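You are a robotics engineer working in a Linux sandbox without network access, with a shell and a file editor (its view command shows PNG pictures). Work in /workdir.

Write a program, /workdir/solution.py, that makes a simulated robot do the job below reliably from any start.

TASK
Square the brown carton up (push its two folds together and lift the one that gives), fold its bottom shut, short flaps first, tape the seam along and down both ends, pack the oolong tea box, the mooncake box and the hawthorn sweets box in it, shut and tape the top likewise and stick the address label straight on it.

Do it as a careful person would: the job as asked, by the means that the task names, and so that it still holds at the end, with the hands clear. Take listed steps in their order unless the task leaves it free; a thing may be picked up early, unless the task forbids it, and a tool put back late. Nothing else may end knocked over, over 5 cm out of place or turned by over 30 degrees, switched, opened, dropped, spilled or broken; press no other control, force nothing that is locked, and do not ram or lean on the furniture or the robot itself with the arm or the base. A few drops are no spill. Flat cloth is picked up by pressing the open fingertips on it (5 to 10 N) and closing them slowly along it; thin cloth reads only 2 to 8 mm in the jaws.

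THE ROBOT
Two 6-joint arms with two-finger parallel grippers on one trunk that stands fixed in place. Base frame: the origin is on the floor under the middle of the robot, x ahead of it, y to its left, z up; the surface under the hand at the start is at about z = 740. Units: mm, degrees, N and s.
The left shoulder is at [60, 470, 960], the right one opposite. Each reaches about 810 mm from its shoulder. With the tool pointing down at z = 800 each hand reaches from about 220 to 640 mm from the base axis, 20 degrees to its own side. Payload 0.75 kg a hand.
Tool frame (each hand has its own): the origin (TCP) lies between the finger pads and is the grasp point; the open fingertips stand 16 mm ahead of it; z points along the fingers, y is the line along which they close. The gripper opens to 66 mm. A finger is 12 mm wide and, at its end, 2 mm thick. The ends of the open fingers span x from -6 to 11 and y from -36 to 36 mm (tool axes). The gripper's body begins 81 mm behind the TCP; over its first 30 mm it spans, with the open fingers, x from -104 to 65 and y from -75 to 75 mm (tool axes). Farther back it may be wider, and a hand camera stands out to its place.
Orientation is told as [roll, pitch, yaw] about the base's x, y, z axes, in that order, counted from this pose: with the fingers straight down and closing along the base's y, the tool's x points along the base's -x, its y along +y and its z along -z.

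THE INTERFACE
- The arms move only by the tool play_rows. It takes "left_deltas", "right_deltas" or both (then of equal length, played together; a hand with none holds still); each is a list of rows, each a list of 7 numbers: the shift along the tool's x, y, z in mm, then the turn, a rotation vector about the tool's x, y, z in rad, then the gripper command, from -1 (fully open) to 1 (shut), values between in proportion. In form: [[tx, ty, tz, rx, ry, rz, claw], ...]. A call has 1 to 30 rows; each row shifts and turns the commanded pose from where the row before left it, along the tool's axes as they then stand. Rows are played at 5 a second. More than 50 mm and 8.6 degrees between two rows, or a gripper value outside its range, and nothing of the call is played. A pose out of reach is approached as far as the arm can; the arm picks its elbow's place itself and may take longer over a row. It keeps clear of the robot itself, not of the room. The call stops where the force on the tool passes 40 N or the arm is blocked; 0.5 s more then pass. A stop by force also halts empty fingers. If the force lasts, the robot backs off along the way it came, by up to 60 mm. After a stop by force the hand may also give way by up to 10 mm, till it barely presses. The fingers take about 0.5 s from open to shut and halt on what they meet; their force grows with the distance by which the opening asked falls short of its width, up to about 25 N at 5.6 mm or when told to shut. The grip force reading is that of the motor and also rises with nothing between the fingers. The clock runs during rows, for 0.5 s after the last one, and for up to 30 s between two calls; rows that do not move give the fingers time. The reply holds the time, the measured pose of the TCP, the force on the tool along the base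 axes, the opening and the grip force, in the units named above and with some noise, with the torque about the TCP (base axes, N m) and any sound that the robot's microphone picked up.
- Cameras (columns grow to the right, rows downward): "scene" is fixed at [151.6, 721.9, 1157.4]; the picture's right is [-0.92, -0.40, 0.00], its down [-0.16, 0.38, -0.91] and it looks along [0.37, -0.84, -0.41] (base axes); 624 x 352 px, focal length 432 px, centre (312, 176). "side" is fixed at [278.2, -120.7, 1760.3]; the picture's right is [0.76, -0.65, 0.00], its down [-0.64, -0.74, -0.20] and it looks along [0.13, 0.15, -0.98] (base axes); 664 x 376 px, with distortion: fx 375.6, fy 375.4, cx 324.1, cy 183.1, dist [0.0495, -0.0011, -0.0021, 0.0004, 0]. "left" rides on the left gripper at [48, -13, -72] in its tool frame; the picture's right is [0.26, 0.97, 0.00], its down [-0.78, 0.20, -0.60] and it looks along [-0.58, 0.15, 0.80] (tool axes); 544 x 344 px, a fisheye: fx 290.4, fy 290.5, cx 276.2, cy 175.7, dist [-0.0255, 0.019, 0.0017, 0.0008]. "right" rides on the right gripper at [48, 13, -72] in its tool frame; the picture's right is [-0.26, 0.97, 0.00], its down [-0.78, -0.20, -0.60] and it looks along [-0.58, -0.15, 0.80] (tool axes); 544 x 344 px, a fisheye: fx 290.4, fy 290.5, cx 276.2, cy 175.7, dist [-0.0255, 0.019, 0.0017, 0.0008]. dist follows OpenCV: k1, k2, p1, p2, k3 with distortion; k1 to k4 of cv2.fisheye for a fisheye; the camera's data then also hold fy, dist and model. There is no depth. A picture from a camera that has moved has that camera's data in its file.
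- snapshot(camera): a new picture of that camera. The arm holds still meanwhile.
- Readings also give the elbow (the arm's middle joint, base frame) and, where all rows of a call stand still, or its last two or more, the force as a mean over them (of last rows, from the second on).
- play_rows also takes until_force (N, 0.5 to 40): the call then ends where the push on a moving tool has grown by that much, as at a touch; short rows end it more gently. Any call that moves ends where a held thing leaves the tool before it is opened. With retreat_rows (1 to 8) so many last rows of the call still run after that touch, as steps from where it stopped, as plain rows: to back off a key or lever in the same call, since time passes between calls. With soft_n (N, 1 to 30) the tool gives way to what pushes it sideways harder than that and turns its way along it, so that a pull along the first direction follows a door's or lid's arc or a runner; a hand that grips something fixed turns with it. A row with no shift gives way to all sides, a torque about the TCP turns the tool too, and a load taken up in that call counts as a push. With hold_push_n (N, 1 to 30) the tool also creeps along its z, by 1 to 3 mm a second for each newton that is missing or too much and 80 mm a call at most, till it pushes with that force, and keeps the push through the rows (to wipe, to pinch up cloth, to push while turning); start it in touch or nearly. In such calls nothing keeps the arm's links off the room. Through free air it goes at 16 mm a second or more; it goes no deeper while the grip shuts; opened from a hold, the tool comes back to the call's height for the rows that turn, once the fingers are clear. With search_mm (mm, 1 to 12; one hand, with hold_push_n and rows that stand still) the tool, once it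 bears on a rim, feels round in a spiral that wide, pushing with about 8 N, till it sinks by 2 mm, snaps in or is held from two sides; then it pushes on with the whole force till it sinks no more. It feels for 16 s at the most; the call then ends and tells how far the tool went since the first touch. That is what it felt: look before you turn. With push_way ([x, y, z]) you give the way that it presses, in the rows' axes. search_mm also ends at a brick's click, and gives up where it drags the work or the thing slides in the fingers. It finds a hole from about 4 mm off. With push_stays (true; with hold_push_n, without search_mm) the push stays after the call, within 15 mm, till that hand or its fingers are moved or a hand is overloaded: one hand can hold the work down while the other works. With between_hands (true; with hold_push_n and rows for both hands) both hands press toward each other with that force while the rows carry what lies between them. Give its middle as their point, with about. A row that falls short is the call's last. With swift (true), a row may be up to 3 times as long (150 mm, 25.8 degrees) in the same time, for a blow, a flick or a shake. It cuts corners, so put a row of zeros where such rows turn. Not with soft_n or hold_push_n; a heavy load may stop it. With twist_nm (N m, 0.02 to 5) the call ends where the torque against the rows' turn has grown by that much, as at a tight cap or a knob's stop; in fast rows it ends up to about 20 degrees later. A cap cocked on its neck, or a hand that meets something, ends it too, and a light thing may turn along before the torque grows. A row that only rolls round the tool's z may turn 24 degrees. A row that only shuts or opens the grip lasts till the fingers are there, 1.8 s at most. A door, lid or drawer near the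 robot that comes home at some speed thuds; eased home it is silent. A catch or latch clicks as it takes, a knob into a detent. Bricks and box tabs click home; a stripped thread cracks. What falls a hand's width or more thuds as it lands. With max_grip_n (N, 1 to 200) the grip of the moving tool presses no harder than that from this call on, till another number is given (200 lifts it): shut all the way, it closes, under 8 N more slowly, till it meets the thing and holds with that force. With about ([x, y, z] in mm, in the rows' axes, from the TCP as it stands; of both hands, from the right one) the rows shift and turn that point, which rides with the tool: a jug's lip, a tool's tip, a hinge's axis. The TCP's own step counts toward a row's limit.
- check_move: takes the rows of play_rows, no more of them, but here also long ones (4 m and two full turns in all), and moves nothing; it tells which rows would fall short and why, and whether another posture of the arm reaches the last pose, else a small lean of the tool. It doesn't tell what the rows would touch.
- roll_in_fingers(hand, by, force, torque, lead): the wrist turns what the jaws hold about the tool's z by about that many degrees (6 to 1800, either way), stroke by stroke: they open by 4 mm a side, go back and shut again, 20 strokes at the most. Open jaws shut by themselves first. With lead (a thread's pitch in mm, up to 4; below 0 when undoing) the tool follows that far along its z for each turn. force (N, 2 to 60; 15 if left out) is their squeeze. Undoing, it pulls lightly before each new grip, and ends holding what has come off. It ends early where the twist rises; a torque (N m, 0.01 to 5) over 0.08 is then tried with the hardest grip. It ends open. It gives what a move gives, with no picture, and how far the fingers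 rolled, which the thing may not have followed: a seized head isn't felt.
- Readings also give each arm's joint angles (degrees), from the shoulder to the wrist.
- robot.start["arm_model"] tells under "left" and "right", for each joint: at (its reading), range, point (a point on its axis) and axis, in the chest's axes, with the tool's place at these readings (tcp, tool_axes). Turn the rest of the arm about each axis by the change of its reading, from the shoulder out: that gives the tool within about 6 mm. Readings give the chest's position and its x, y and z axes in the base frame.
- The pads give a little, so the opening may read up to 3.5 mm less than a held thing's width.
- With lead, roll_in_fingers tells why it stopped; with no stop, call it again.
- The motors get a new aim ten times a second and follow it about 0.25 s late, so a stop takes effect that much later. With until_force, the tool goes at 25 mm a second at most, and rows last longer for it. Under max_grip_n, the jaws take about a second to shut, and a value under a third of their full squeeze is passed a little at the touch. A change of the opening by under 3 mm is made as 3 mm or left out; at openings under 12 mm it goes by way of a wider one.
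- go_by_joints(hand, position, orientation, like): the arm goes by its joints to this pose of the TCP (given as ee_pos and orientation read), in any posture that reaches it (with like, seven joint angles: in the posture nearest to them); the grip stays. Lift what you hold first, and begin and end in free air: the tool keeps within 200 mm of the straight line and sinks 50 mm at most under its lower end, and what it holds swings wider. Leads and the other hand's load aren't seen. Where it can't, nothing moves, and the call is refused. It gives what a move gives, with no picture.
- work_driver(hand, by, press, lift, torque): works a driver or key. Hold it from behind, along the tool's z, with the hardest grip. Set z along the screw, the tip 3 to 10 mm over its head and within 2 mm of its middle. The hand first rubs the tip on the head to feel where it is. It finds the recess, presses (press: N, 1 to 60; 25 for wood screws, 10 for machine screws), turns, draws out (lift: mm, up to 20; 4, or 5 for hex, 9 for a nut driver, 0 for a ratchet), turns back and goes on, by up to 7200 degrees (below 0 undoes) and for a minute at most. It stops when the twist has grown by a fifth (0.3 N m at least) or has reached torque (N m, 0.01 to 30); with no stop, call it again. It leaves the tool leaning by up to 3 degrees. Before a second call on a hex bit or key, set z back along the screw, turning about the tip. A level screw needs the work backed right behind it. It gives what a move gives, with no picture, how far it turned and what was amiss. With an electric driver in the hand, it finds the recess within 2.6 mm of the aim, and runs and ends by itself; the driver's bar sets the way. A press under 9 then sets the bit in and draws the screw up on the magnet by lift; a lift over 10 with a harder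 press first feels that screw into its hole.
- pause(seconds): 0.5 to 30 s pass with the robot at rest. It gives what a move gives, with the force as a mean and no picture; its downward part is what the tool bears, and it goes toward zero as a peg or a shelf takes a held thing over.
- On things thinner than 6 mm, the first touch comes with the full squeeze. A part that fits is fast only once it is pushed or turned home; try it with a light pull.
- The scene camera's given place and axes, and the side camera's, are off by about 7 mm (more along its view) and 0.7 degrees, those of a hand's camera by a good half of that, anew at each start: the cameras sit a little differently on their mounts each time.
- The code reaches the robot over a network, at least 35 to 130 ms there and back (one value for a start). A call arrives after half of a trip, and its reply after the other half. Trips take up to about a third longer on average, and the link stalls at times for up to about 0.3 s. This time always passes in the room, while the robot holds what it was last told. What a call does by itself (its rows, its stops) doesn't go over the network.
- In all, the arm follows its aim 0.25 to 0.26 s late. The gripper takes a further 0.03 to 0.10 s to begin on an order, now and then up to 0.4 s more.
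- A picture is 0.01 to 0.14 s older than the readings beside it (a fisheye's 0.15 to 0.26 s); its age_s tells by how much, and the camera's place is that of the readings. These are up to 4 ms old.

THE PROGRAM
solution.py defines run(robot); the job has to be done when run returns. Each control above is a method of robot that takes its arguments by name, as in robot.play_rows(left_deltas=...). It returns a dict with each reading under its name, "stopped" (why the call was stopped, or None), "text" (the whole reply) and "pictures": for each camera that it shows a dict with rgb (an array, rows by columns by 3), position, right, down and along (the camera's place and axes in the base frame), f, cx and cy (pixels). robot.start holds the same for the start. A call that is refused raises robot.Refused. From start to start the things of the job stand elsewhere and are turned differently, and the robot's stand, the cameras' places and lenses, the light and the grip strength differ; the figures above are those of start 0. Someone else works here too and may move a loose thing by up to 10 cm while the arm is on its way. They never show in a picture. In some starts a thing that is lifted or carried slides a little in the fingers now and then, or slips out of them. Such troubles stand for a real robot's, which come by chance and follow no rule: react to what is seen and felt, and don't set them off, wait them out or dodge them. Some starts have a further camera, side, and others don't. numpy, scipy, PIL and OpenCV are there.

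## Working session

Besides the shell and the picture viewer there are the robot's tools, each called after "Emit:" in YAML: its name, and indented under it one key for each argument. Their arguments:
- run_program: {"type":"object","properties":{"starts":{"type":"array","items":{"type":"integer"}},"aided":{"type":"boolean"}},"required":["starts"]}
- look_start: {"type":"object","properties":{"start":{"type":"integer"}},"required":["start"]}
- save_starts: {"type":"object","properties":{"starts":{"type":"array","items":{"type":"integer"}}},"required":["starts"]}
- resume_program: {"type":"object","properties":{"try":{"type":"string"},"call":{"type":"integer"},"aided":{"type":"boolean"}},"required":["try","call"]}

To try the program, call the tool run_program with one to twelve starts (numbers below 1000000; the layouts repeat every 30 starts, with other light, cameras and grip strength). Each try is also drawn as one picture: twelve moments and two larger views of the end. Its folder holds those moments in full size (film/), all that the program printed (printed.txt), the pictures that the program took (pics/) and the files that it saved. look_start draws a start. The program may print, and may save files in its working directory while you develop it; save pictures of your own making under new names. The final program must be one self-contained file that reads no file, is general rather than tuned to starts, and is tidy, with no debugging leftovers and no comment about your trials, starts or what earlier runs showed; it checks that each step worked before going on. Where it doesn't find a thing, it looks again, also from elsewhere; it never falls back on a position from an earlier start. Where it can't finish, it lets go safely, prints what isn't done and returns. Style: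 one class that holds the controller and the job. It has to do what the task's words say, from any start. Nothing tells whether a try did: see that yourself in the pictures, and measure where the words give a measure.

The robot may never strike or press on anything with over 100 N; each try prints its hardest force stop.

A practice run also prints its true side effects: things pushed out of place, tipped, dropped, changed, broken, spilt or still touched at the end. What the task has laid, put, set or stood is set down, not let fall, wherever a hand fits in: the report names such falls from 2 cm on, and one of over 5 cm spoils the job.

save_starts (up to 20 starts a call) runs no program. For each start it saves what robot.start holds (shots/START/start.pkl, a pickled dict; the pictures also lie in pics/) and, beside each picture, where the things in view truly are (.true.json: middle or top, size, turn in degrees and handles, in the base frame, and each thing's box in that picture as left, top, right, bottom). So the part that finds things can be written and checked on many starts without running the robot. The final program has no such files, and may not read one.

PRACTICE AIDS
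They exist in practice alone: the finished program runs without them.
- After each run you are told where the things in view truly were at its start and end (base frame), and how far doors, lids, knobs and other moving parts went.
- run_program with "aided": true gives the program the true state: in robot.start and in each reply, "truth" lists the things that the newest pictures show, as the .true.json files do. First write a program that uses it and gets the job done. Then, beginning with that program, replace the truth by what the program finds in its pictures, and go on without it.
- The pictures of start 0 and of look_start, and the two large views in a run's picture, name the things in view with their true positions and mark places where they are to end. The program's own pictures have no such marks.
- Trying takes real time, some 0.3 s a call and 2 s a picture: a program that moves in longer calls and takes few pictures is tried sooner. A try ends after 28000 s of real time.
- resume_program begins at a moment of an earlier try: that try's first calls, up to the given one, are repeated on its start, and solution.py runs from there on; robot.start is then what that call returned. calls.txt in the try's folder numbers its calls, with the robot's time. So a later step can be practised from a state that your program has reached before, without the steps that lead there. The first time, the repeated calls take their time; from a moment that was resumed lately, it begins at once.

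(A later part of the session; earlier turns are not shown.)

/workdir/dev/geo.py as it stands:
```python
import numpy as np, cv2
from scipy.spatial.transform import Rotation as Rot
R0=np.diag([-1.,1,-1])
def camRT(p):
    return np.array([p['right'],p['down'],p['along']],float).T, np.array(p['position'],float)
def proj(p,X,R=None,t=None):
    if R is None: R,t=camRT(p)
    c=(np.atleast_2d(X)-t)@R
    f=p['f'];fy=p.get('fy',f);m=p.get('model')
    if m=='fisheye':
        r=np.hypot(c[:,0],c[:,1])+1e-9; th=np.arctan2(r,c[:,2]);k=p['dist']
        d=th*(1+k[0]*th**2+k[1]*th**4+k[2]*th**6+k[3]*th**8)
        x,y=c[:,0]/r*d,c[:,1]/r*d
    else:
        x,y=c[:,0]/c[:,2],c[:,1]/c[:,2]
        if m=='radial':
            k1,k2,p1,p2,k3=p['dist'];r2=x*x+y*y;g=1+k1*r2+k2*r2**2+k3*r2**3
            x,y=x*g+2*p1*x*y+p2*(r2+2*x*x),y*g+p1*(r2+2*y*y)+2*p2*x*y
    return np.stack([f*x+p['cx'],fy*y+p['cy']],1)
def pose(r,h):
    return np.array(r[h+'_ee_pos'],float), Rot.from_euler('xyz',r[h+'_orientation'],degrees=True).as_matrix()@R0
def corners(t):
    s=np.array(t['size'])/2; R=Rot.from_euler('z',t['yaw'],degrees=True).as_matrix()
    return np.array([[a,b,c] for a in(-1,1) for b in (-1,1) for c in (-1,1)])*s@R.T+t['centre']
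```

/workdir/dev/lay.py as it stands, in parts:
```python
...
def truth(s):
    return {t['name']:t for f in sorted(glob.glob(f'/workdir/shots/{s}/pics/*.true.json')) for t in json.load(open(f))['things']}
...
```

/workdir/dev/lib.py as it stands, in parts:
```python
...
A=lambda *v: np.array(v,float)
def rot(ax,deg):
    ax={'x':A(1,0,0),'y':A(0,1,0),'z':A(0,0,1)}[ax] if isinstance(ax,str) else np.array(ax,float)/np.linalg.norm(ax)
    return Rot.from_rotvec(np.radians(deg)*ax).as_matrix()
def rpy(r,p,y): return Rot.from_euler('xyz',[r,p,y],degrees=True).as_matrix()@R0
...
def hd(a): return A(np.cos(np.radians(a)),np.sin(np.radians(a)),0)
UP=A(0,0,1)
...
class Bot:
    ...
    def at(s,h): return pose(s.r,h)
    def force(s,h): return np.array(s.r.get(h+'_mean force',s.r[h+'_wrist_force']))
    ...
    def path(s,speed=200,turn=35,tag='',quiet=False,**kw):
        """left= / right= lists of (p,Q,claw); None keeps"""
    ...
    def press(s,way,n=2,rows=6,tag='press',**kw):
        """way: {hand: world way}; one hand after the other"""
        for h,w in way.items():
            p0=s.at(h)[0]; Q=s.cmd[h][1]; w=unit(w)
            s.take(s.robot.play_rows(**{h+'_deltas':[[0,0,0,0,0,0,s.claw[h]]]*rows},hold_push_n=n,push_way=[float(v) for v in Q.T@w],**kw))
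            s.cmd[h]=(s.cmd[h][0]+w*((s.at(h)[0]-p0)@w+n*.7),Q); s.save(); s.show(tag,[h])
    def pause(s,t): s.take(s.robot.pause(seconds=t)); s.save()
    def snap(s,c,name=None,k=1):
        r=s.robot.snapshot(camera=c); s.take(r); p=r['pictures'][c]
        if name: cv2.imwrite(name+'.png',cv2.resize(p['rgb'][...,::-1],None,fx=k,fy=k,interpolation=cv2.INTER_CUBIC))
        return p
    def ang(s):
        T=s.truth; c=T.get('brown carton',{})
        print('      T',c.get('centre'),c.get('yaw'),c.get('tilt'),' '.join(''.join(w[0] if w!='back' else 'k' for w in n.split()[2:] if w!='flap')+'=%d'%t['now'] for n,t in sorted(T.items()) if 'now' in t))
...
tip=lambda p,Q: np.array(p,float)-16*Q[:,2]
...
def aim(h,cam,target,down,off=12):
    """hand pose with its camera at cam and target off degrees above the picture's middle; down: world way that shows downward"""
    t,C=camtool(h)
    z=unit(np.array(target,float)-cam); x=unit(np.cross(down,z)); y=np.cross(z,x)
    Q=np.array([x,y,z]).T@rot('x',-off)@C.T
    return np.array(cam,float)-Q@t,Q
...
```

```bash
cd /workdir; cat > solution.py <<'E'
import sys; sys.path.insert(0,'/workdir/dev')
from lib import *
def run(robot):
    b=Bot(robot); b.show=lambda *a:None
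    for tl,tr,over in [(27,45,30),(20,45,30),(14,45,30),(35,45,30),(27,35,30),(27,55,30),(27,45,18),(20,35,45),(35,55,45)]:
        c=b.truth['brown carton']; C=A(*c['centre']); C[2]=740; ex=hd(c['yaw']); Z=rot('z',c['yaw']+90)
        QL=Z@rpy(0,-tl,-90); QR=Z@rpy(0,-tr,90)
        lf=C-100*ex; rf=C+240*ex
        L=lambda d,z:tip(lf-ex*d+UP*z,QL); R=lambda d,z:tip(rf+ex*d+UP*z,QR)
        if b.n==0: b.path(left=[(L(18,150),QL)],right=[(R(18,150),QR)])
        b.path(left=[(L(18,40),QL),(L(18,5),QL)],right=[(R(18,40),QR),(R(18,5),QR)],speed=100)
        b.press({'left':-UP,'right':-UP},rows=4)
        pl,pr=b.cmd['left'][0]+ex*(14+over*.4),b.cmd['right'][0]-ex*(14+over*.6)
        b.path(left=[(pl,)],right=[(pr,)],speed=60); f0=b.force('right')@ex; a0=b.truth['brown carton left wall']['now']; t0=b.truth['brown carton']['tilt']
        b.path(right=[(pr+UP*45-ex*6,)],speed=60)
        print(tl,tr,over,'F %.0f %.0f'%(f0,b.force('right')@ex),'open',a0,b.truth['brown carton left wall']['now'],'tilt',t0,b.truth['brown carton']['tilt'],'z',b.at('right')[0][2],end=' ')
        b.path(left=[(pl,),(pl-ex*30,),(pl-ex*30+UP*40,)],right=[(pr+UP*8,),(pr+ex*45+UP*8,),(pr+ex*45+UP*40,)],speed=100)
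        b.snap('side'); print('after',b.truth['brown carton left wall']['now'])
E
python3 dev/dry.py 7 | tail -3
```

```text
20 35 45 F -0 -0 open 2.0 2.0 tilt 0 0 z 812.9064327086236 after 2.0
35 55 45 F -0 -0 open 2.0 2.0 tilt 0 0 z 810.3772229816163 after 2.0
dry ok
```

Emit:
run_program:
  starts: [7]
  aided: true

```text
start 7: the program ran to its end; ended at 83 s after 64 calls; force stops 0; side effects: none; picture: runs/022_start7/film.png
truly, at the start (base frame, mm): brown carton middle [420.0, 109.0, 742.0], turned -88.0 degrees; oolong tea box middle [336.0, -268.0, 760.0], turned 60.0 degrees; brown carton inside top [375.0, 107.0, 813.0], turned -88.0 degrees; mooncake box middle [459.0, -354.0, 758.0], turned 76.0 degrees; hawthorn sweets box middle [320.0, -436.0, 756.0], turned -87.0 degrees; address label middle [651.0, -282.0, 815.0], turned -79.0 degrees; brown carton left bottom flap middle [336.0, 135.0, 748.0], turned to 0.0 degrees (shut 90.0, open 0.0); brown carton front bottom flap middle [334.0, 105.0, 742.0], turned to 0.0 degrees (shut 90.0, open 0.0); brown carton left wall middle [419.0, 139.0, 748.0], turned to 2.0 degrees (shut 90.0, open 0.0); brown carton back bottom flap middle [339.0, -35.0, 751.0], turned to 0.0 degrees (shut 90.0, open 0.0); brown carton back wall middle [426.0, -31.0, 751.0], turned to 178.0 degrees (shut 90.0, open 0.0); brown carton right bottom flap middle [345.0, -65.0, 744.0], turned to -0.0 degrees (shut 90.0, open 0.0); brown carton left top flap middle [501.0, 142.0, 748.0], turned to 0.0 degrees (shut 90.0, open 0.0); brown carton front top flap middle [506.0, 112.0, 742.0], turned to 0.0 degrees (shut 90.0, open 0.0); brown carton right wall middle [427.0, -62.0, 744.0], turned to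 2.0 degrees (shut 90.0, open 0.0); brown carton back top flap middle [512.0, -28.0, 751.0], turned to 0.0 degrees (shut 90.0, open 0.0)
truly, at the end (base frame, mm): oolong tea box middle [336.0, -269.0, 760.0], turned 60.0 degrees; brown carton inside top [354.0, 257.0, 813.0], turned -86.0 degrees; mooncake box middle [459.0, -354.0, 758.0], turned 76.0 degrees; hawthorn sweets box middle [320.0, -436.0, 756.0], turned -87.0 degrees; address label middle [651.0, -282.0, 815.0], turned -79.0 degrees; brown carton left wall middle [397.0, 290.0, 748.0], turned to 2.0 degrees (shut 90.0, open 0.0); red tape gun middle [439.0, 401.0, 769.0], turned 10.0 degrees; brown carton left bottom flap middle [314.0, 284.0, 748.0], turned to 0.0 degrees (shut 90.0, open 0.0); brown carton right wall middle [412.0, 91.0, 744.0], turned to 2.0 degrees (shut 90.0, open 0.0); brown carton left top flap middle [479.0, 297.0, 748.0], turned to 0.0 degrees (shut 90.0, open 0.0); brown carton right top flap middle [494.0, 97.0, 744.0], turned to -0.1 degrees (shut 90.0, open 0.0); brown carton front bottom flap middle [313.0, 254.0, 742.0], turned to 0.1 degrees (shut 90.0, open 0.0); brown carton front top flap middle [485.0, 267.0, 742.0], turned to 0.2 degrees (shut 90.0, open 0.0); brown carton right bottom flap middle [329.0, 85.0, 744.0], turned to -0.0 degrees (shut 90.0, open 0.0); brown carton back wall middle [409.0, 121.0, 751.0], turned to 178.0 degrees (shut 90.0, open 0.0); brown carton back top flap middle [495.0, 127.0, 750.0], turned to 0.2 degrees (shut 90.0, open 0.0)
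truly, parts that move: brown carton left bottom flap turns from 90 (shut) to 0 (open) degrees: 0 at the start, 0 to 0 on the way, 0 at the end; brown carton front bottom flap turns from 90 (shut) to 0 (open) degrees: 0 at the start, 0 to 0.2 on the way, 0.1 at the end; brown carton left wall turns from 90 (shut) to 0 (open) degrees: 2 at the start, 2 to 10.1 on the way, 2 at the end; brown carton back bottom flap turns from 90 (shut) to 0 (open) degrees: 0 at the start, 0 to 0.1 on the way, 0.1 at the end; brown carton back wall turns from 90 (shut) to 0 (open) degrees: 178 at the start, 169.9 to 178 on the way, 178 at the end; brown carton right bottom flap turns from 90 (shut) to 0 (open) degrees: -0 at the start, -0 to 0.1 on the way, -0 at the end; brown carton left top flap turns from 90 (shut) to 0 (open) degrees: 0 at the start, 0 to 0 on the way, 0 at the end; brown carton front top flap turns from 90 (shut) to 0 (open) degrees: 0 at the start, 0 to 0.3 on the way, 0.2 at the end
27 45 30 F 19 14 open 2.0 2.1 tilt 0 3 z 777.4 after 2.0
20 45 30 F 16 12 open 2.1 10.1 tilt 0 0 z 779.7 after 2.0
14 45 30 F 10 10 open 2.0 2.0 tilt 0 3 z 780.3 after 2.0
35 45 30 F 14 12 open 2.0 2.0 tilt 0 2 z 774.1 after 2.0
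27 35 30 F 8 7 open 2.0 2.0 tilt 0 2 z 776.6 after 2.0
27 55 30 F 3 -1 open 2.0 2.0 tilt 0 0 z 783.8 after 2.0
27 45 18 F 3 -2 open 2.0 2.0 tilt 0 0 z 781.4 after 2.0
20 35 45 F 8 1 open 2.0 2.0 tilt 0 2 z 774.6 after 2.0
35 55 45 F 5 -3 open 2.0 2.0 tilt 0 0 z 779.7 after 2.0
```

```bash
cd /workdir; cat > solution.py <<'E'
import sys; sys.path.insert(0,'/workdir/dev')
from lib import *
def run(robot):
    b=Bot(robot); tl,tr=20,47
    c=b.truth['brown carton']; C=A(*c['centre']); C[2]=740; ex=hd(c['yaw']); Z=rot('z',c['yaw']+90)
    QL=Z@rpy(0,-tl,-90); QR=Z@rpy(0,-tr,90)
    lf=C-100*ex; rf=C+240*ex; H=C+100*ex+UP*3
    L=lambda d,z:tip(lf-ex*d+UP*z,QL); R=lambda d,z:tip(rf+ex*d+UP*z,QR)
    b.path(left=[(L(18,150),QL,.4),(L(18,40),)],right=[(R(18,150),QR,.4),(R(18,40),)],quiet=True)
    b.path(left=[(L(18,5),QL)],right=[(R(18,5),QR)],speed=100,quiet=True)
    b.press({'left':-UP,'right':-UP},rows=4)
    pl,pr=b.cmd['left'][0]+ex*32,b.cmd['right'][0]-ex*42
    b.path(left=[(pl,)],right=[(pr,)],speed=60); b.ang()
    b.path(right=[(pr+UP*50-ex*8,)],speed=60); b.ang()
    if b.truth['brown carton left wall']['now']<5: return
    def R(th,pre,tan=0):
        rad=ex*np.cos(np.radians(th))+UP*np.sin(np.radians(th)); Q=Z@rpy(0,-np.interp(th,[0,70,135],[tr,tr,25]),90)
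        return (H+rad*(140-pre)-Q@A(-6,0,16),Q)
    for ths in ([25,35],[50,65,80],[92,102]):
        b.path(right=[R(t,np.interp(t,[20,60,90],[28,18,8])) for t in ths],speed=80,tag=str(ths[-1])); b.ang()
    b.snap('scene','s105',1.5)
    p=b.cmd['left'][0]
    b.path(left=[(p-ex*35+UP*30,),(p-ex*110+UP*200,)],quiet=True);b.ang()
    for ths in ([115,125],[135]):
        b.path(right=[R(t,8) for t in ths],speed=80,tag=str(ths[-1])); b.ang()
    b.snap('scene','s135',1.5)
    b.path(right=[R(t,0) for t in (125,115,105,95)]+[R(85,-15),R(85,-60)],speed=80); b.ang()
    b.pause(3); b.ang()
E
python3 dev/dry.py 7 | tail -3
```

```text
dry ok
```

Emit:
run_program:
  starts: [7]
  aided: true

```text
start 7: the program ran to its end; ended at 11 s after 6 calls; force stops 0; side effects: parcel right is still touched; parcel back is still touched; parcel left is still touched; picture: runs/023_start7/film.png
truly, at the start (base frame, mm): brown carton middle [420.0, 109.0, 742.0], turned -88.0 degrees; oolong tea box middle [336.0, -268.0, 760.0], turned 60.0 degrees; brown carton inside top [375.0, 107.0, 813.0], turned -88.0 degrees; mooncake box middle [459.0, -354.0, 758.0], turned 76.0 degrees; hawthorn sweets box middle [320.0, -436.0, 756.0], turned -87.0 degrees; address label middle [651.0, -282.0, 815.0], turned -79.0 degrees; brown carton left bottom flap middle [336.0, 135.0, 748.0], turned to 0.0 degrees (shut 90.0, open 0.0); brown carton front bottom flap middle [334.0, 105.0, 742.0], turned to 0.0 degrees (shut 90.0, open 0.0); brown carton left wall middle [419.0, 139.0, 748.0], turned to 2.0 degrees (shut 90.0, open 0.0); brown carton back bottom flap middle [339.0, -35.0, 751.0], turned to 0.0 degrees (shut 90.0, open 0.0); brown carton back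 wall middle [426.0, -31.0, 751.0], turned to 178.0 degrees (shut 90.0, open 0.0); brown carton right bottom flap middle [345.0, -65.0, 744.0], turned to -0.0 degrees (shut 90.0, open 0.0); brown carton left top flap middle [501.0, 142.0, 748.0], turned to 0.0 degrees (shut 90.0, open 0.0); brown carton front top flap middle [506.0, 112.0, 742.0], turned to 0.0 degrees (shut 90.0, open 0.0); brown carton right wall middle [427.0, -62.0, 744.0], turned to 2.0 degrees (shut 90.0, open 0.0); brown carton back top flap middle [512.0, -28.0, 751.0], turned to 0.0 degrees (shut 90.0, open 0.0)
truly, at the end (base frame, mm): brown carton middle [426.0, 112.0, 747.0], turned -88.0 degrees; oolong tea box middle [336.0, -268.0, 760.0], turned 60.0 degrees; brown carton inside top [382.0, 114.0, 819.0], turned -88.0 degrees; mooncake box middle [459.0, -354.0, 758.0], turned 76.0 degrees; hawthorn sweets box middle [320.0, -436.0, 756.0], turned -87.0 degrees; address label middle [651.0, -282.0, 815.0], turned -79.0 degrees; brown carton left wall middle [425.0, 143.0, 752.0], turned to 2.1 degrees (shut 90.0, open 0.0); brown carton right wall middle [434.0, -58.0, 759.0], turned to 2.0 degrees (shut 90.0, open 0.0); brown carton left top flap middle [507.0, 146.0, 752.0], turned to 0.0 degrees (shut 90.0, open 0.0); brown carton left bottom flap middle [343.0, 139.0, 752.0], turned to 0.0 degrees (shut 90.0, open 0.0); brown carton back wall middle [432.0, -27.0, 764.0], turned to 178.0 degrees (shut 90.0, open 0.0); brown carton right top flap middle [516.0, -54.0, 759.0], turned to -0.0 degrees (shut 90.0, open 0.0); brown carton right bottom flap middle [351.0, -61.0, 759.0], turned to -0.0 degrees (shut 90.0, open 0.0); brown carton front top flap middle [513.0, 116.0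, 747.0], turned to 0.0 degrees (shut 90.0, open 0.0); brown carton front bottom flap middle [340.0, 108.0, 747.0], turned to 0.0 degrees (shut 90.0, open 0.0); brown carton back top flap middle [519.0, -23.0, 764.0], turned to 0.0 degrees (shut 90.0, open 0.0)
truly, parts that move: brown carton left bottom flap turns from 90 (shut) to 0 (open) degrees: 0 at the start, 0 to 0 on the way, 0 at the end; brown carton front bottom flap turns from 90 (shut) to 0 (open) degrees: 0 at the start, 0 to 0 on the way, 0 at the end; brown carton left wall turns from 90 (shut) to 0 (open) degrees: 2 at the start, 2 to 2.1 on the way, 2.1 at the end; brown carton back bottom flap turns from 90 (shut) to 0 (open) degrees: 0 at the start, 0 to 0 on the way, 0 at the end; brown carton back wall turns from 90 (shut) to 0 (open) degrees: 178 at the start, 178 to 178 on the way, 178 at the end; brown carton right bottom flap turns from 90 (shut) to 0 (open) degrees: -0 at the start, -0 to -0 on the way, -0 at the end; brown carton left top flap turns from 90 (shut) to 0 (open) degrees: 0 at the start, 0 to 0 on the way, 0 at the end; brown carton front top flap turns from 90 (shut) to 0 (open) degrees: 0 at the start, 0 to 0 on the way, 0 at the end
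#3 press  l 414 230 762 | 0 -20 -88 | lag -2 -2 7 | F -2 1 2 | w 19.5
#4 press  r 428 -162 759 | -1 -47 92 | lag -2 -1 5 | F -5 -4 6 | w 20.8
#5   l 421 216 761 | 1 -20 -88 | lag 4 16 6 | F -10 25 16 | w 20.2
#5   r 445 -143 759 | -2 -46 91 | lag 17 -24 5 | F -5 -28 13 | w 20.2
      T [427.0, 112.0, 742.0] -87.0 0 kb=0 kt=0 kw=178 fb=0 ft=0 lb=0 lt=0 lw=2 rb=0 rt=0 rw=2
#6   r 442 -141 778 | 1 -44 89 | lag 14 -31 -26 | F 4 -22 -2 | w 19.8
      T [426.0, 112.0, 747.0] -88.0 3 kb=0 kt=0 kw=178 fb=0 ft=0 lb=0 lt=0 lw=2 rb=0 rt=0 rw=2
```

```bash
cd /workdir; cat > solution.py <<'E'
import sys; sys.path.insert(0,'/workdir/dev')
from lib import *
def run(robot):
    b=Bot(robot)
    c=b.truth['brown carton']; C=A(*c['centre']); C[2]=740; ex=hd(c['yaw']); ey=hd(c['yaw']+90)
    W=lambda x,y,z:C+ex*x+ey*y+UP*z
    for i,(l,r) in enumerate([((W(-105,-70,125),W(-100,-70,0),ey),(W(245,-70,125),W(240,-70,0),ey)),((W(-165,-70,100),W(-100,-70,0),ey),(W(305,-70,100),W(240,-70,0),ey)),((W(-60,-190,110),W(-60,-120,0),ey),(W(200,-190,110),W(200,-120,0),ey))]):
        pl,Ql=aim('left',l[0],l[1],l[2],off=16); pr,Qr=aim('right',r[0],r[1],r[2],off=16)
        b.path(left=[(pl+UP*50,Ql),(pl,)],right=[(pr+UP*50,Qr),(pr,)]); b.pause(.5)
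        b.snap('left','l%d'%i); b.snap('right','r%d'%i)
        b.path(left=[(pl+UP*50,)],right=[(pr+UP*50,)],quiet=True)
E
python3 dev/dry.py 7 | tail -8
```

```text
dry ok
```

Emit:
run_program:
  starts: [7]
  aided: true

```text
start 7: the program ran to its end; ended at 13 s after 15 calls; force stops 0; side effects: none; picture: runs/024_start7/film.png
truly, at the start (base frame, mm): brown carton middle [420.0, 109.0, 742.0], turned -88.0 degrees; oolong tea box middle [336.0, -268.0, 760.0], turned 60.0 degrees; brown carton inside top [375.0, 107.0, 813.0], turned -88.0 degrees; mooncake box middle [459.0, -354.0, 758.0], turned 76.0 degrees; hawthorn sweets box middle [320.0, -436.0, 756.0], turned -87.0 degrees; address label middle [651.0, -282.0, 815.0], turned -79.0 degrees; brown carton left bottom flap middle [336.0, 135.0, 748.0], turned to 0.0 degrees (shut 90.0, open 0.0); brown carton front bottom flap middle [334.0, 105.0, 742.0], turned to 0.0 degrees (shut 90.0, open 0.0); brown carton left wall middle [419.0, 139.0, 748.0], turned to 2.0 degrees (shut 90.0, open 0.0); brown carton back bottom flap middle [339.0, -35.0, 751.0], turned to 0.0 degrees (shut 90.0, open 0.0); brown carton back wall middle [426.0, -31.0, 751.0], turned to 178.0 degrees (shut 90.0, open 0.0); brown carton right bottom flap middle [345.0, -65.0, 744.0], turned to -0.0 degrees (shut 90.0, open 0.0); brown carton left top flap middle [501.0, 142.0, 748.0], turned to 0.0 degrees (shut 90.0, open 0.0); brown carton front top flap middle [506.0, 112.0, 742.0], turned to 0.0 degrees (shut 90.0, open 0.0); brown carton right wall middle [427.0, -62.0, 744.0], turned to 2.0 degrees (shut 90.0, open 0.0); brown carton back top flap middle [512.0, -28.0, 751.0], turned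 to 0.0 degrees (shut 90.0, open 0.0)
truly, at the end (base frame, mm): brown carton middle [420.0, 109.0, 742.0], turned -88.0 degrees; oolong tea box middle [336.0, -268.0, 760.0], turned 60.0 degrees; brown carton inside top [375.0, 107.0, 813.0], turned -88.0 degrees; mooncake box middle [459.0, -354.0, 758.0], turned 76.0 degrees; hawthorn sweets box middle [320.0, -436.0, 756.0], turned -87.0 degrees; address label middle [651.0, -282.0, 815.0], turned -79.0 degrees; brown carton right bottom flap middle [345.0, -65.0, 744.0], turned to -0.0 degrees (shut 90.0, open 0.0); brown carton left bottom flap middle [336.0, 135.0, 748.0], turned to 0.0 degrees (shut 90.0, open 0.0); brown carton back bottom flap middle [339.0, -35.0, 751.0], turned to 0.0 degrees (shut 90.0, open 0.0); brown carton front bottom flap middle [334.0, 105.0, 742.0], turned to 0.0 degrees (shut 90.0, open 0.0); brown carton left wall middle [419.0, 139.0, 748.0], turned to 2.0 degrees (shut 90.0, open 0.0); brown carton back wall middle [426.0, -31.0, 751.0], turned to 178.0 degrees (shut 90.0, open 0.0); brown carton left top flap middle [501.0, 142.0, 748.0], turned to 0.0 degrees (shut 90.0, open 0.0); brown carton back top flap middle [512.0, -28.0, 751.0], turned to 0.0 degrees (shut 90.0, open 0.0); brown carton front top flap middle [506.0, 112.0, 742.0], turned to 0.0 degrees (shut 90.0, open 0.0); red tape gun middle [436.0, 356.0, 769.0], turned 12.0 degrees
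truly, parts that move: brown carton left bottom flap turns from 90 (shut) to 0 (open) degrees: 0 at the start, 0 to 0 on the way, 0 at the end; brown carton front bottom flap turns from 90 (shut) to 0 (open) degrees: 0 at the start, 0 to 0 on the way, 0 at the end; brown carton left wall turns from 90 (shut) to 0 (open) degrees: 2 at the start, 2 to 2 on the way, 2 at the end; brown carton back bottom flap turns from 90 (shut) to 0 (open) degrees: 0 at the start, 0 to 0 on the way, 0 at the end; brown carton back wall turns from 90 (shut) to 0 (open) degrees: 178 at the start, 178 to 178 on the way, 178 at the end; brown carton right bottom flap turns from 90 (shut) to 0 (open) degrees: -0 at the start, -0 to -0 on the way, -0 at the end; brown carton left top flap turns from 90 (shut) to 0 (open) degrees: 0 at the start, 0 to 0 on the way, 0 at the end; brown carton front top flap turns from 90 (shut) to 0 (open) degrees: 0 at the start, 0 to 0 on the way, 0 at the end
#1   l 369 205 790 | -8 18 -15 | lag 1 -4 10 | F 1 -1 1 | w 65.9
#1   r 383 -133 788 | 7 18 19 | lag 3 2 8 | F 1 2 1 | w 65.9
#6   l 368 221 776 | -38 8 -22 | lag 1 -5 7 | F 0 -0 2 | w 65.9
#6   r 382 -151 775 | 37 8 26 | lag 1 1 6 | F -5 -4 7 | w 65.6
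#11   l 295 161 797 | 2 -12 -13 | lag 4 -4 8 | F -0 -1 1 | w 65.9
#11   r 306 -95 796 | -3 -12 18 | lag 5 0 6 | F 1 1 2 | w 65.9
```

```bash
cd /workdir; python3 - <<'E'
import cv2,numpy as np
R=[]
for h in 'lr':
    R.append(np.hstack([cv2.resize((255*(cv2.imread(f'runs/024_start7/{h}{i}.png')[:190,140:410]/255.)**.7).astype(np.uint8),None,fx=2,fy=2,interpolation=cv2.INTER_CUBIC) for i in range(3)]))
cv2.imwrite('v/m.png',np.vstack(R))
E
```

```text
(no output)
```

View /workdir/v/m.png

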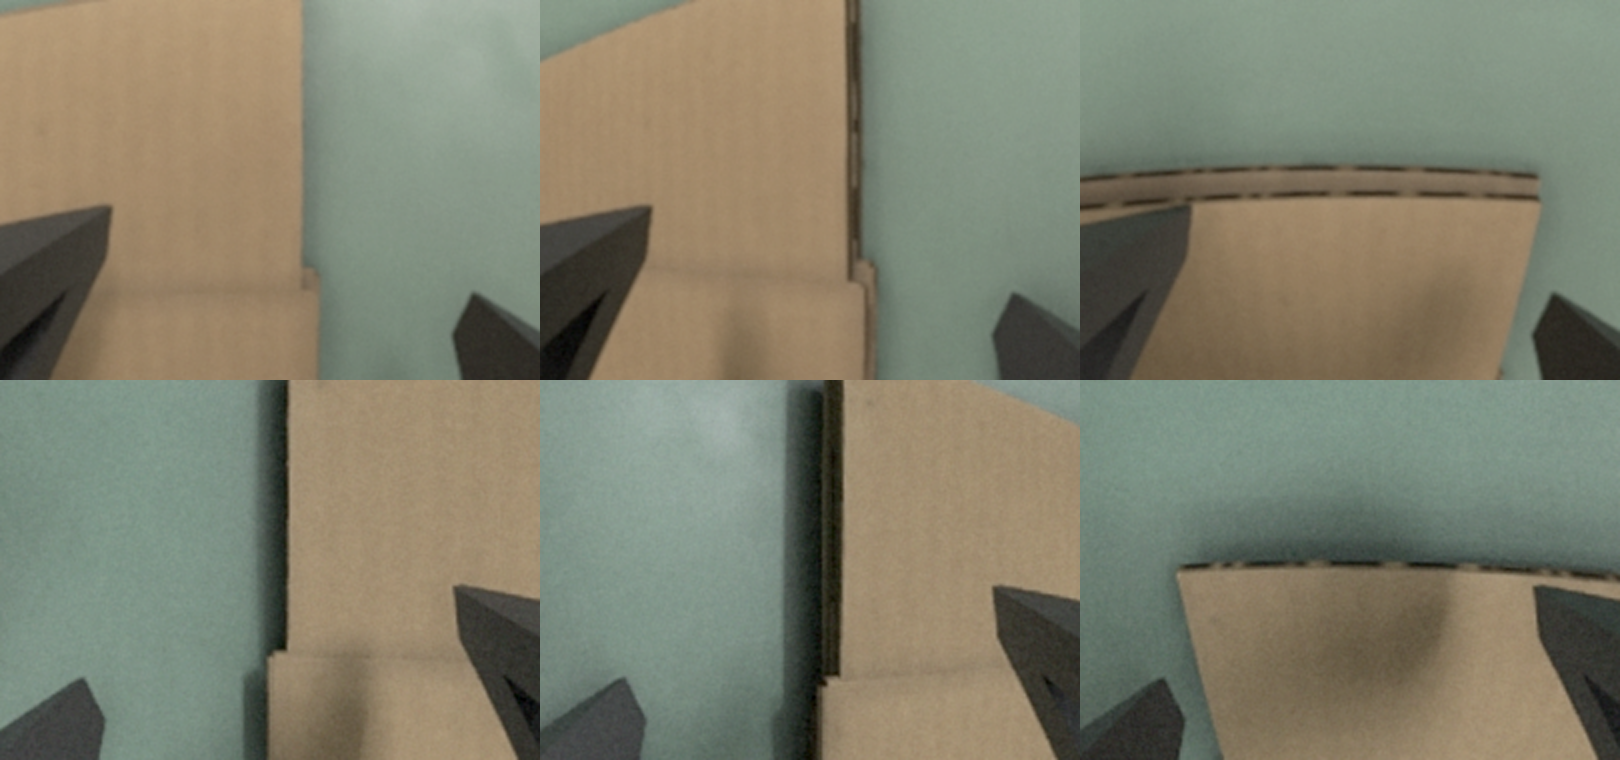

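```bash
cd /workdir; cat > solution.py <<'E'
import sys; sys.path.insert(0,'/workdir/dev')
from lib import *
def run(robot):
    b=Bot(robot); b.show=lambda *a:None
    for tl,tr in [(20,47),(12,47),(28,47),(36,47),(20,38),(20,55),(20,28),(12,38),(28,38),(28,55),(5,47)]:
        t=b.truth['brown carton back wall']; ey=-A(*t['axis']); ey[2]=0; ex=np.cross(ey,UP); C=A(*t['centre'])-140*ex; C[2]=740; Z=rot('z',np.degrees(np.arctan2(ex[1],ex[0]))+90)
        QL=Z@rpy(0,-tl,-90); QR=Z@rpy(0,-tr,90)
        lf=C-100*ex; rf=C+240*ex
        L=lambda d,z:lf-ex*d+UP*z-QL@A(-6,0,16); R=lambda d,z:rf+ex*d+UP*z-QR@A(-6,0,16)
        if b.n==0: b.path(left=[(L(18,150),QL,.4)],right=[(R(18,150),QR,.4)])
        b.path(left=[(L(12,40),QL),(L(12,2),QL)],right=[(R(12,40),QR),(R(12,4),QR)],speed=100)
        b.press({'left':-UP,'right':-UP},n=3,rows=7); zs=b.at('left')[0][2],b.at('right')[0][2]
        e=np.clip(C[1]-95,-15,15); pl,pr=b.cmd['left'][0]+ex*(26+e),b.cmd['right'][0]-ex*(38-e)
        b.path(left=[(pl,)],right=[(pr,)],speed=60); f0=b.force('right')@ex; z1=b.at('left')[0][2],b.at('right')[0][2]
        b.path(right=[(pr+UP*48-ex*6,)],speed=60)
        print(tl,tr,'y %.0f'%C[1],zs,z1,'F %.0f %.0f'%(f0,b.force('right')@ex),'open',180-b.truth['brown carton back wall']['now'],'z',b.at('right')[0][2],flush=True)
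        b.path(left=[(pl,),(pl-ex*36,),(pl-ex*36+UP*50,)],right=[(pr+UP*8,),(pr+ex*50+UP*8,),(pr+ex*50+UP*50,)],speed=100)
        b.pause(.5)
E
python3 dev/dry.py 7 | tail -1
```

```text
dry ok
```

Emit:
run_program:
  starts: [7]
  aided: true

```text
start 7: the program ran to its end; ended at 133 s after 78 calls; force stops 0; side effects: none; picture: runs/025_start7/film.png
truly, at the start (base frame, mm): brown carton middle [420.0, 109.0, 742.0], turned -88.0 degrees; oolong tea box middle [336.0, -268.0, 760.0], turned 60.0 degrees; brown carton inside top [375.0, 107.0, 813.0], turned -88.0 degrees; mooncake box middle [459.0, -354.0, 758.0], turned 76.0 degrees; hawthorn sweets box middle [320.0, -436.0, 756.0], turned -87.0 degrees; address label middle [651.0, -282.0, 815.0], turned -79.0 degrees; brown carton left bottom flap middle [336.0, 135.0, 748.0], turned to 0.0 degrees (shut 90.0, open 0.0); brown carton front bottom flap middle [334.0, 105.0, 742.0], turned to 0.0 degrees (shut 90.0, open 0.0); brown carton left wall middle [419.0, 139.0, 748.0], turned to 2.0 degrees (shut 90.0, open 0.0); brown carton back bottom flap middle [339.0, -35.0, 751.0], turned to 0.0 degrees (shut 90.0, open 0.0); brown carton back wall middle [426.0, -31.0, 751.0], turned to 178.0 degrees (shut 90.0, open 0.0); brown carton right bottom flap middle [345.0, -65.0, 744.0], turned to -0.0 degrees (shut 90.0, open 0.0); brown carton left top flap middle [501.0, 142.0, 748.0], turned to 0.0 degrees (shut 90.0, open 0.0); brown carton front top flap middle [506.0, 112.0, 742.0], turned to 0.0 degrees (shut 90.0, open 0.0); brown carton right wall middle [427.0, -62.0, 744.0], turned to 2.0 degrees (shut 90.0, open 0.0); brown carton back top flap middle [512.0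, -28.0, 751.0], turned to 0.0 degrees (shut 90.0, open 0.0)
truly, at the end (base frame, mm): brown carton middle [432.0, 100.0, 742.0], turned -85.0 degrees; oolong tea box middle [336.0, -268.0, 760.0], turned 60.0 degrees; brown carton inside top [388.0, 97.0, 813.0], turned -85.0 degrees; mooncake box middle [459.0, -354.0, 758.0], turned 76.0 degrees; hawthorn sweets box middle [320.0, -436.0, 756.0], turned -87.0 degrees; address label middle [651.0, -282.0, 815.0], turned -79.0 degrees; brown carton left wall middle [430.0, 130.0, 748.0], turned to 2.0 degrees (shut 90.0, open 0.0); brown carton right wall middle [446.0, -69.0, 744.0], turned to 2.0 degrees (shut 90.0, open 0.0); brown carton left bottom flap middle [348.0, 124.0, 748.0], turned to 0.0 degrees (shut 90.0, open 0.0); brown carton left top flap middle [512.0, 137.0, 748.0], turned to -0.0 degrees (shut 90.0, open 0.0); brown carton right bottom flap middle [364.0, -76.0, 744.0], turned to -0.0 degrees (shut 90.0, open 0.0); brown carton back wall middle [443.0, -39.0, 751.0], turned to 178.0 degrees (shut 90.0, open 0.0); red tape gun middle [434.0, 361.0, 769.0], turned 9.0 degrees; brown carton right top flap middle [528.0, -63.0, 744.0], turned to 0.2 degrees (shut 90.0, open 0.0); brown carton front bottom flap middle [346.0, 93.0, 742.0], turned to 0.1 degrees (shut 90.0, open 0.0); brown carton front top flap middle [518.0, 107.0, 742.0], turned to 0.4 degrees (shut 90.0, open 0.0)
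truly, parts that move: brown carton left bottom flap turns from 90 (shut) to 0 (open) degrees: 0 at the start, 0 to 0 on the way, 0 at the end; brown carton front bottom flap turns from 90 (shut) to 0 (open) degrees: 0 at the start, 0 to 0.1 on the way, 0.1 at the end; brown carton left wall turns from 90 (shut) to 0 (open) degrees: 2 at the start, 2 to 12.6 on the way, 2 at the end; brown carton back bottom flap turns from 90 (shut) to 0 (open) degrees: 0 at the start, 0 to 0 on the way, 0 at the end; brown carton back wall turns from 90 (shut) to 0 (open) degrees: 178 at the start, 167.4 to 178 on the way, 178 at the end; brown carton right bottom flap turns from 90 (shut) to 0 (open) degrees: -0 at the start, -0 to -0 on the way, -0 at the end; brown carton left top flap turns from 90 (shut) to 0 (open) degrees: 0 at the start, -0.1 to 0 on the way, -0 at the end; brown carton front top flap turns from 90 (shut) to 0 (open) degrees: 0 at the start, 0 to 0.4 on the way, 0.4 at the end
20 47 y 109 (np.float64(757.3), np.float64(758.5)) (np.float64(756.9), np.float64(758.6)) F 19 13 open 12.400000000000006 z 784.2
12 47 y 103 (np.float64(757.0), np.float64(758.6)) (np.float64(756.9), np.float64(759.0)) F 18 13 open 12.599999999999994 z 785.1
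28 47 y 99 (np.float64(757.1), np.float64(758.6)) (np.float64(757.0), np.float64(758.9)) F 23 16 open 12.199999999999989 z 784.0
36 47 y 96 (np.float64(756.4), np.float64(758.6)) (np.float64(756.6), np.float64(758.9)) F 24 18 open 2.0 z 780.7
20 38 y 99 (np.float64(757.3), np.float64(759.7)) (np.float64(757.0), np.float64(759.8)) F 21 15 open 9.199999999999989 z 778.5
20 55 y 97 (np.float64(757.3), np.float64(757.3)) (np.float64(757.0), np.float64(757.4)) F 22 16 open 2.0 z 781.8
20 28 y 99 (np.float64(757.2), np.float64(760.2)) (np.float64(757.0), np.float64(760.2)) F 18 14 open 7.0 z 776.3
12 38 y 98 (np.float64(757.1), np.float64(759.7)) (np.float64(756.9), np.float64(759.9)) F 18 15 open 8.599999999999994 z 777.4
28 38 y 97 (np.float64(756.8), np.float64(759.8)) (np.float64(757.0), np.float64(759.7)) F 18 16 open 2.0 z 774.7
28 55 y 98 (np.float64(757.1), np.float64(757.6)) (np.float64(757.1), np.float64(758.0)) F 21 18 open 2.0 z 779.1
5 47 y 97 (np.float64(757.5), np.float64(758.8)) (np.float64(756.5), np.float64(758.9)) F 19 15 open 11.199999999999989 z 781.2
```

```bash
cd /workdir
cat > solution.py <<'E'
import sys; sys.path.insert(0,'/workdir/dev')
from lib import *
def run(robot):
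    b=Bot(robot); tl,tr=14,40
    c=b.truth['brown carton']; C=A(*c['centre']); C[2]=740; ex=hd(c['yaw']); Z=rot('z',c['yaw']+90); E=A(-6,0,16)
    QL=Z@rpy(0,-tl,-90); QR=Z@rpy(0,-tr,90)
    lf=C-100*ex; rf=C+240*ex; H=C+100*ex+UP*3
    L=lambda d,z:lf-ex*d+UP*z-QL@E; R=lambda d,z:rf+ex*d+UP*z-QR@E
    b.path(left=[(L(12,150),QL,.4),(L(12,40),)],right=[(R(12,150),QR,.4),(R(12,40),)],quiet=True)
    b.path(left=[(L(12,2),QL)],right=[(R(12,4),QR)],speed=100,quiet=True)
    b.press({'left':-UP,'right':-UP},n=3,rows=7)
    pl,pr=b.cmd['left'][0]+ex*28,b.cmd['right'][0]-ex*40
    b.path(left=[(pl,)],right=[(pr,)],speed=60); b.ang()
    b.path(right=[(pr+UP*50-ex*8,)],speed=60); b.ang()
    if b.truth['brown carton left wall']['now']<5: return
    def R(th,pre,tan=0):
        rad=ex*np.cos(np.radians(th))+UP*np.sin(np.radians(th)); Q=Z@rpy(0,-np.interp(th,[0,70,135],[tr,tr,20]),90)
        return (H+rad*(140-pre)-Q@E,Q)
    def Lw(th):
        Q=Z@rpy(0,-np.interp(th,[30,80],[tl,33]),-90); return (pl+QL@A(0,0,16)-Q@A(0,0,16)-ex*np.interp(th,[30,80],[0,8]),Q)
    for ths in ([25,35],[50,65,80],[92,100]):
        b.path(left=[Lw(t) for t in ths],right=[R(t,np.interp(t,[20,60,90],[28,18,10])) for t in ths],speed=80,tag=str(ths[-1])); b.ang()
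    b.snap('scene','s105',1.5)
    p=b.cmd['left'][0]
    b.path(left=[(p-ex*35+UP*30,),(p-ex*110+UP*200,)],quiet=True);b.ang()
    for ths in ([115,125],[135]):
        b.path(right=[R(t,8) for t in ths],speed=80,tag=str(ths[-1])); b.ang()
    b.snap('scene','s135',1.5)
    b.path(right=[R(t,0) for t in (125,115,105,95)]+[R(85,-15),R(85,-60)],speed=80); b.ang()
    b.pause(3); b.ang()
E
python3 dev/dry.py 7 | tail -3
```

```text
dry ok
```

Emit:
run_program:
  starts: [7]
  aided: true

```text
start 7: the program ran to its end; ended at 20 s after 12 calls; force stops 0; side effects: parcel right is still touched; picture: runs/026_start7/film.png
truly, at the start (base frame, mm): brown carton middle [420.0, 109.0, 742.0], turned -88.0 degrees; oolong tea box middle [336.0, -268.0, 760.0], turned 60.0 degrees; brown carton inside top [375.0, 107.0, 813.0], turned -88.0 degrees; mooncake box middle [459.0, -354.0, 758.0], turned 76.0 degrees; hawthorn sweets box middle [320.0, -436.0, 756.0], turned -87.0 degrees; address label middle [651.0, -282.0, 815.0], turned -79.0 degrees; brown carton left bottom flap middle [336.0, 135.0, 748.0], turned to 0.0 degrees (shut 90.0, open 0.0); brown carton front bottom flap middle [334.0, 105.0, 742.0], turned to 0.0 degrees (shut 90.0, open 0.0); brown carton left wall middle [419.0, 139.0, 748.0], turned to 2.0 degrees (shut 90.0, open 0.0); brown carton back bottom flap middle [339.0, -35.0, 751.0], turned to 0.0 degrees (shut 90.0, open 0.0); brown carton back wall middle [426.0, -31.0, 751.0], turned to 178.0 degrees (shut 90.0, open 0.0); brown carton right bottom flap middle [345.0, -65.0, 744.0], turned to -0.0 degrees (shut 90.0, open 0.0); brown carton left top flap middle [501.0, 142.0, 748.0], turned to 0.0 degrees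 (shut 90.0, open 0.0); brown carton front top flap middle [506.0, 112.0, 742.0], turned to 0.0 degrees (shut 90.0, open 0.0); brown carton right wall middle [427.0, -62.0, 744.0], turned to 2.0 degrees (shut 90.0, open 0.0); brown carton back top flap middle [512.0, -28.0, 751.0], turned to 0.0 degrees (shut 90.0, open 0.0)
truly, at the end (base frame, mm): brown carton middle [416.0, 98.0, 742.0], turned -90.0 degrees; oolong tea box middle [336.0, -268.0, 760.0], turned 60.0 degrees; brown carton inside top [371.0, 99.0, 813.0], turned -90.0 degrees; mooncake box middle [459.0, -354.0, 758.0], turned 76.0 degrees; hawthorn sweets box middle [320.0, -436.0, 756.0], turned -87.0 degrees; address label middle [651.0, -282.0, 815.0], turned -79.0 degrees; brown carton right wall middle [415.0, 38.0, 802.0], turned to 125.4 degrees (shut 90.0, open 0.0); brown carton right top flap middle [498.0, 37.0, 802.0], turned to -0.0 degrees (shut 90.0, open 0.0); brown carton back wall middle [416.0, 180.0, 859.0], turned to 54.6 degrees (shut 90.0, open 0.0); brown carton right bottom flap middle [333.0, 38.0, 802.0], turned to -0.0 degrees (shut 90.0, open 0.0); brown carton back top flap middle [503.0, 179.0, 859.0], turned to 0.0 degrees (shut 90.0, open 0.0); brown carton back bottom flap middle [330.0, 180.0, 859.0], turned to 0.0 degrees (shut 90.0, open 0.0); brown carton front top flap middle [502.0, 98.0, 742.0], turned to 0.0 degrees (shut 90.0, open 0.0); brown carton left wall middle [417.0, 241.0, 800.0], turned to 125.4 degrees (shut 90.0, open 0.0); brown carton front bottom flap middle [329.0, 99.0, 742.0], turned to 0.0 degrees (shut 90.0, open 0.0); brown carton left bottom flap middle [334.0, 241.0, 800.0], turned to 0.0 degrees (shut 90.0, open 0.0)
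truly, parts that move: brown carton left bottom flap turns from 90 (shut) to 0 (open) degrees: 0 at the start, 0 to 0 on the way, 0 at the end; brown carton front bottom flap turns from 90 (shut) to 0 (open) degrees: 0 at the start, 0 to 0 on the way, 0 at the end; brown carton left wall turns from 90 (shut) to 0 (open) degrees: 2 at the start, 2 to 125.4 on the way, 125.4 at the end; brown carton back bottom flap turns from 90 (shut) to 0 (open) degrees: 0 at the start, 0 to 0 on the way, 0 at the end; brown carton back wall turns from 90 (shut) to 0 (open) degrees: 178 at the start, 54.6 to 178 on the way, 54.6 at the end; brown carton right bottom flap turns from 90 (shut) to 0 (open) degrees: -0 at the start, -0 to -0 on the way, -0 at the end; brown carton left top flap turns from 90 (shut) to 0 (open) degrees: 0 at the start, 0 to 0 on the way, 0 at the end; brown carton front top flap turns from 90 (shut) to 0 (open) degrees: 0 at the start, 0 to 0 on the way, 0 at the end
#3 press  l 415 228 757 | -0 -15 -88 | lag -1 -3 9 | F -3 3 6 | w 18.6
#4 press  r 429 -159 759 | 0 -40 92 | lag -1 -1 9 | F -4 -4 8 | w 19.8
#5   l 423 221 757 | 0 -14 -88 | lag 6 18 9 | F -8 22 15 | w 20.2
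#5   r 439 -139 760 | -0 -39 91 | lag 11 -21 10 | F -5 -25 8 | w 20.2
      T [421.0, 114.0, 742.0] -88.0 0 kb=0 kt=0 kw=178 fb=0 ft=0 lb=0 lt=0 lw=2 rb=0 rt=0 rw=2
#6   r 434 -137 782 | 2 -37 89 | lag 7 -27 -18 | F -1 -20 -1 | w 20.2
      T [422.0, 114.0, 742.0] -89.0 0 kb=0 kt=0 kw=169 fb=0 ft=0 lb=0 lt=0 lw=10 rb=0 rt=0 rw=10
#7 35  l 425 221 757 | 1 -15 -89 | lag 8 17 9 | F -5 26 18 | w 20.5
#7 35  r 440 -130 807 | 1 -37 89 | lag 13 -29 -11 | F -0 -22 3 | w 19.8
      T [423.0, 113.0, 742.0] -88.0 0 kb=0 kt=0 kw=158 fb=0 ft=0 lb=0 lt=0 lw=21 rb=0 rt=0 rw=21
#8 80  l 425 220 757 | 2 -33 -89 | lag 9 5 11 | F -1 11 7 | w 19.5
#8 80  r 433 -34 896 | -2 -38 92 | lag 8 -6 19 | F -2 -6 7 | w 20.5
      T [423.0, 107.0, 744.0] -91.0 2 kb=0 kt=0 kw=99 fb=0 ft=0 lb=0 lt=0 lw=80 rb=0 rt=0 rw=80
#9 100  l 421 214 757 | 1 -34 -88 | lag 5 -2 11 | F -1 2 7 | w 19.5
#9 100  r 427 15 899 | -1 -31 92 | lag 4 -3 17 | F -4 -6 3 | w 20.2
      T [417.0, 97.0, 742.0] -90.0 0 kb=0 kt=0 kw=78 fb=0 ft=0 lb=0 lt=0 lw=101 rb=0 rt=0 rw=101
      T [417.0, 97.0, 742.0] -90.0 0 kb=0 kt=0 kw=77 fb=0 ft=0 lb=0 lt=0 lw=102 rb=0 rt=0 rw=102
#12 125  r 424 72 878 | -0 -23 92 | lag 3 -1 14 | F -6 -8 2 | w 20.2
      T [416.0, 98.0, 742.0] -90.0 0 kb=0 kt=0 kw=54 fb=0 ft=0 lb=0 lt=0 lw=125 rb=0 rt=0 rw=125
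REACH right row 0 out of reach [420.9  82.1 856.4] from [-51.8  60.3  28.9 -14.8  73.1  42.3]
```

```bash
cd /workdir; cat > solution.py <<'E'
import sys; sys.path.insert(0,'/workdir/dev')
from lib import *
def run(robot):
    b=Bot(robot); E=A(-6,0,16); ex=A(0,-1,0); H=A(416,-2,743)
    def R(th,pre,t=38):
        rad=ex*np.cos(np.radians(th))+UP*np.sin(np.radians(th)); Q=rpy(0,-t,90)
        return (H+rad*(140-pre)-Q@E,Q)
    b.path(right=[R(125,8,30)],speed=80); b.ang()
    b.path(right=[R(t,0) for t in (115,105,95)]+[R(85,-10),R(75,-40)],speed=80); b.ang()
    b.pause(3); b.ang(); b.pause(10); b.ang()
E
python3 dev/dry.py 7 12| tail -3
```

```text
dry ok
```

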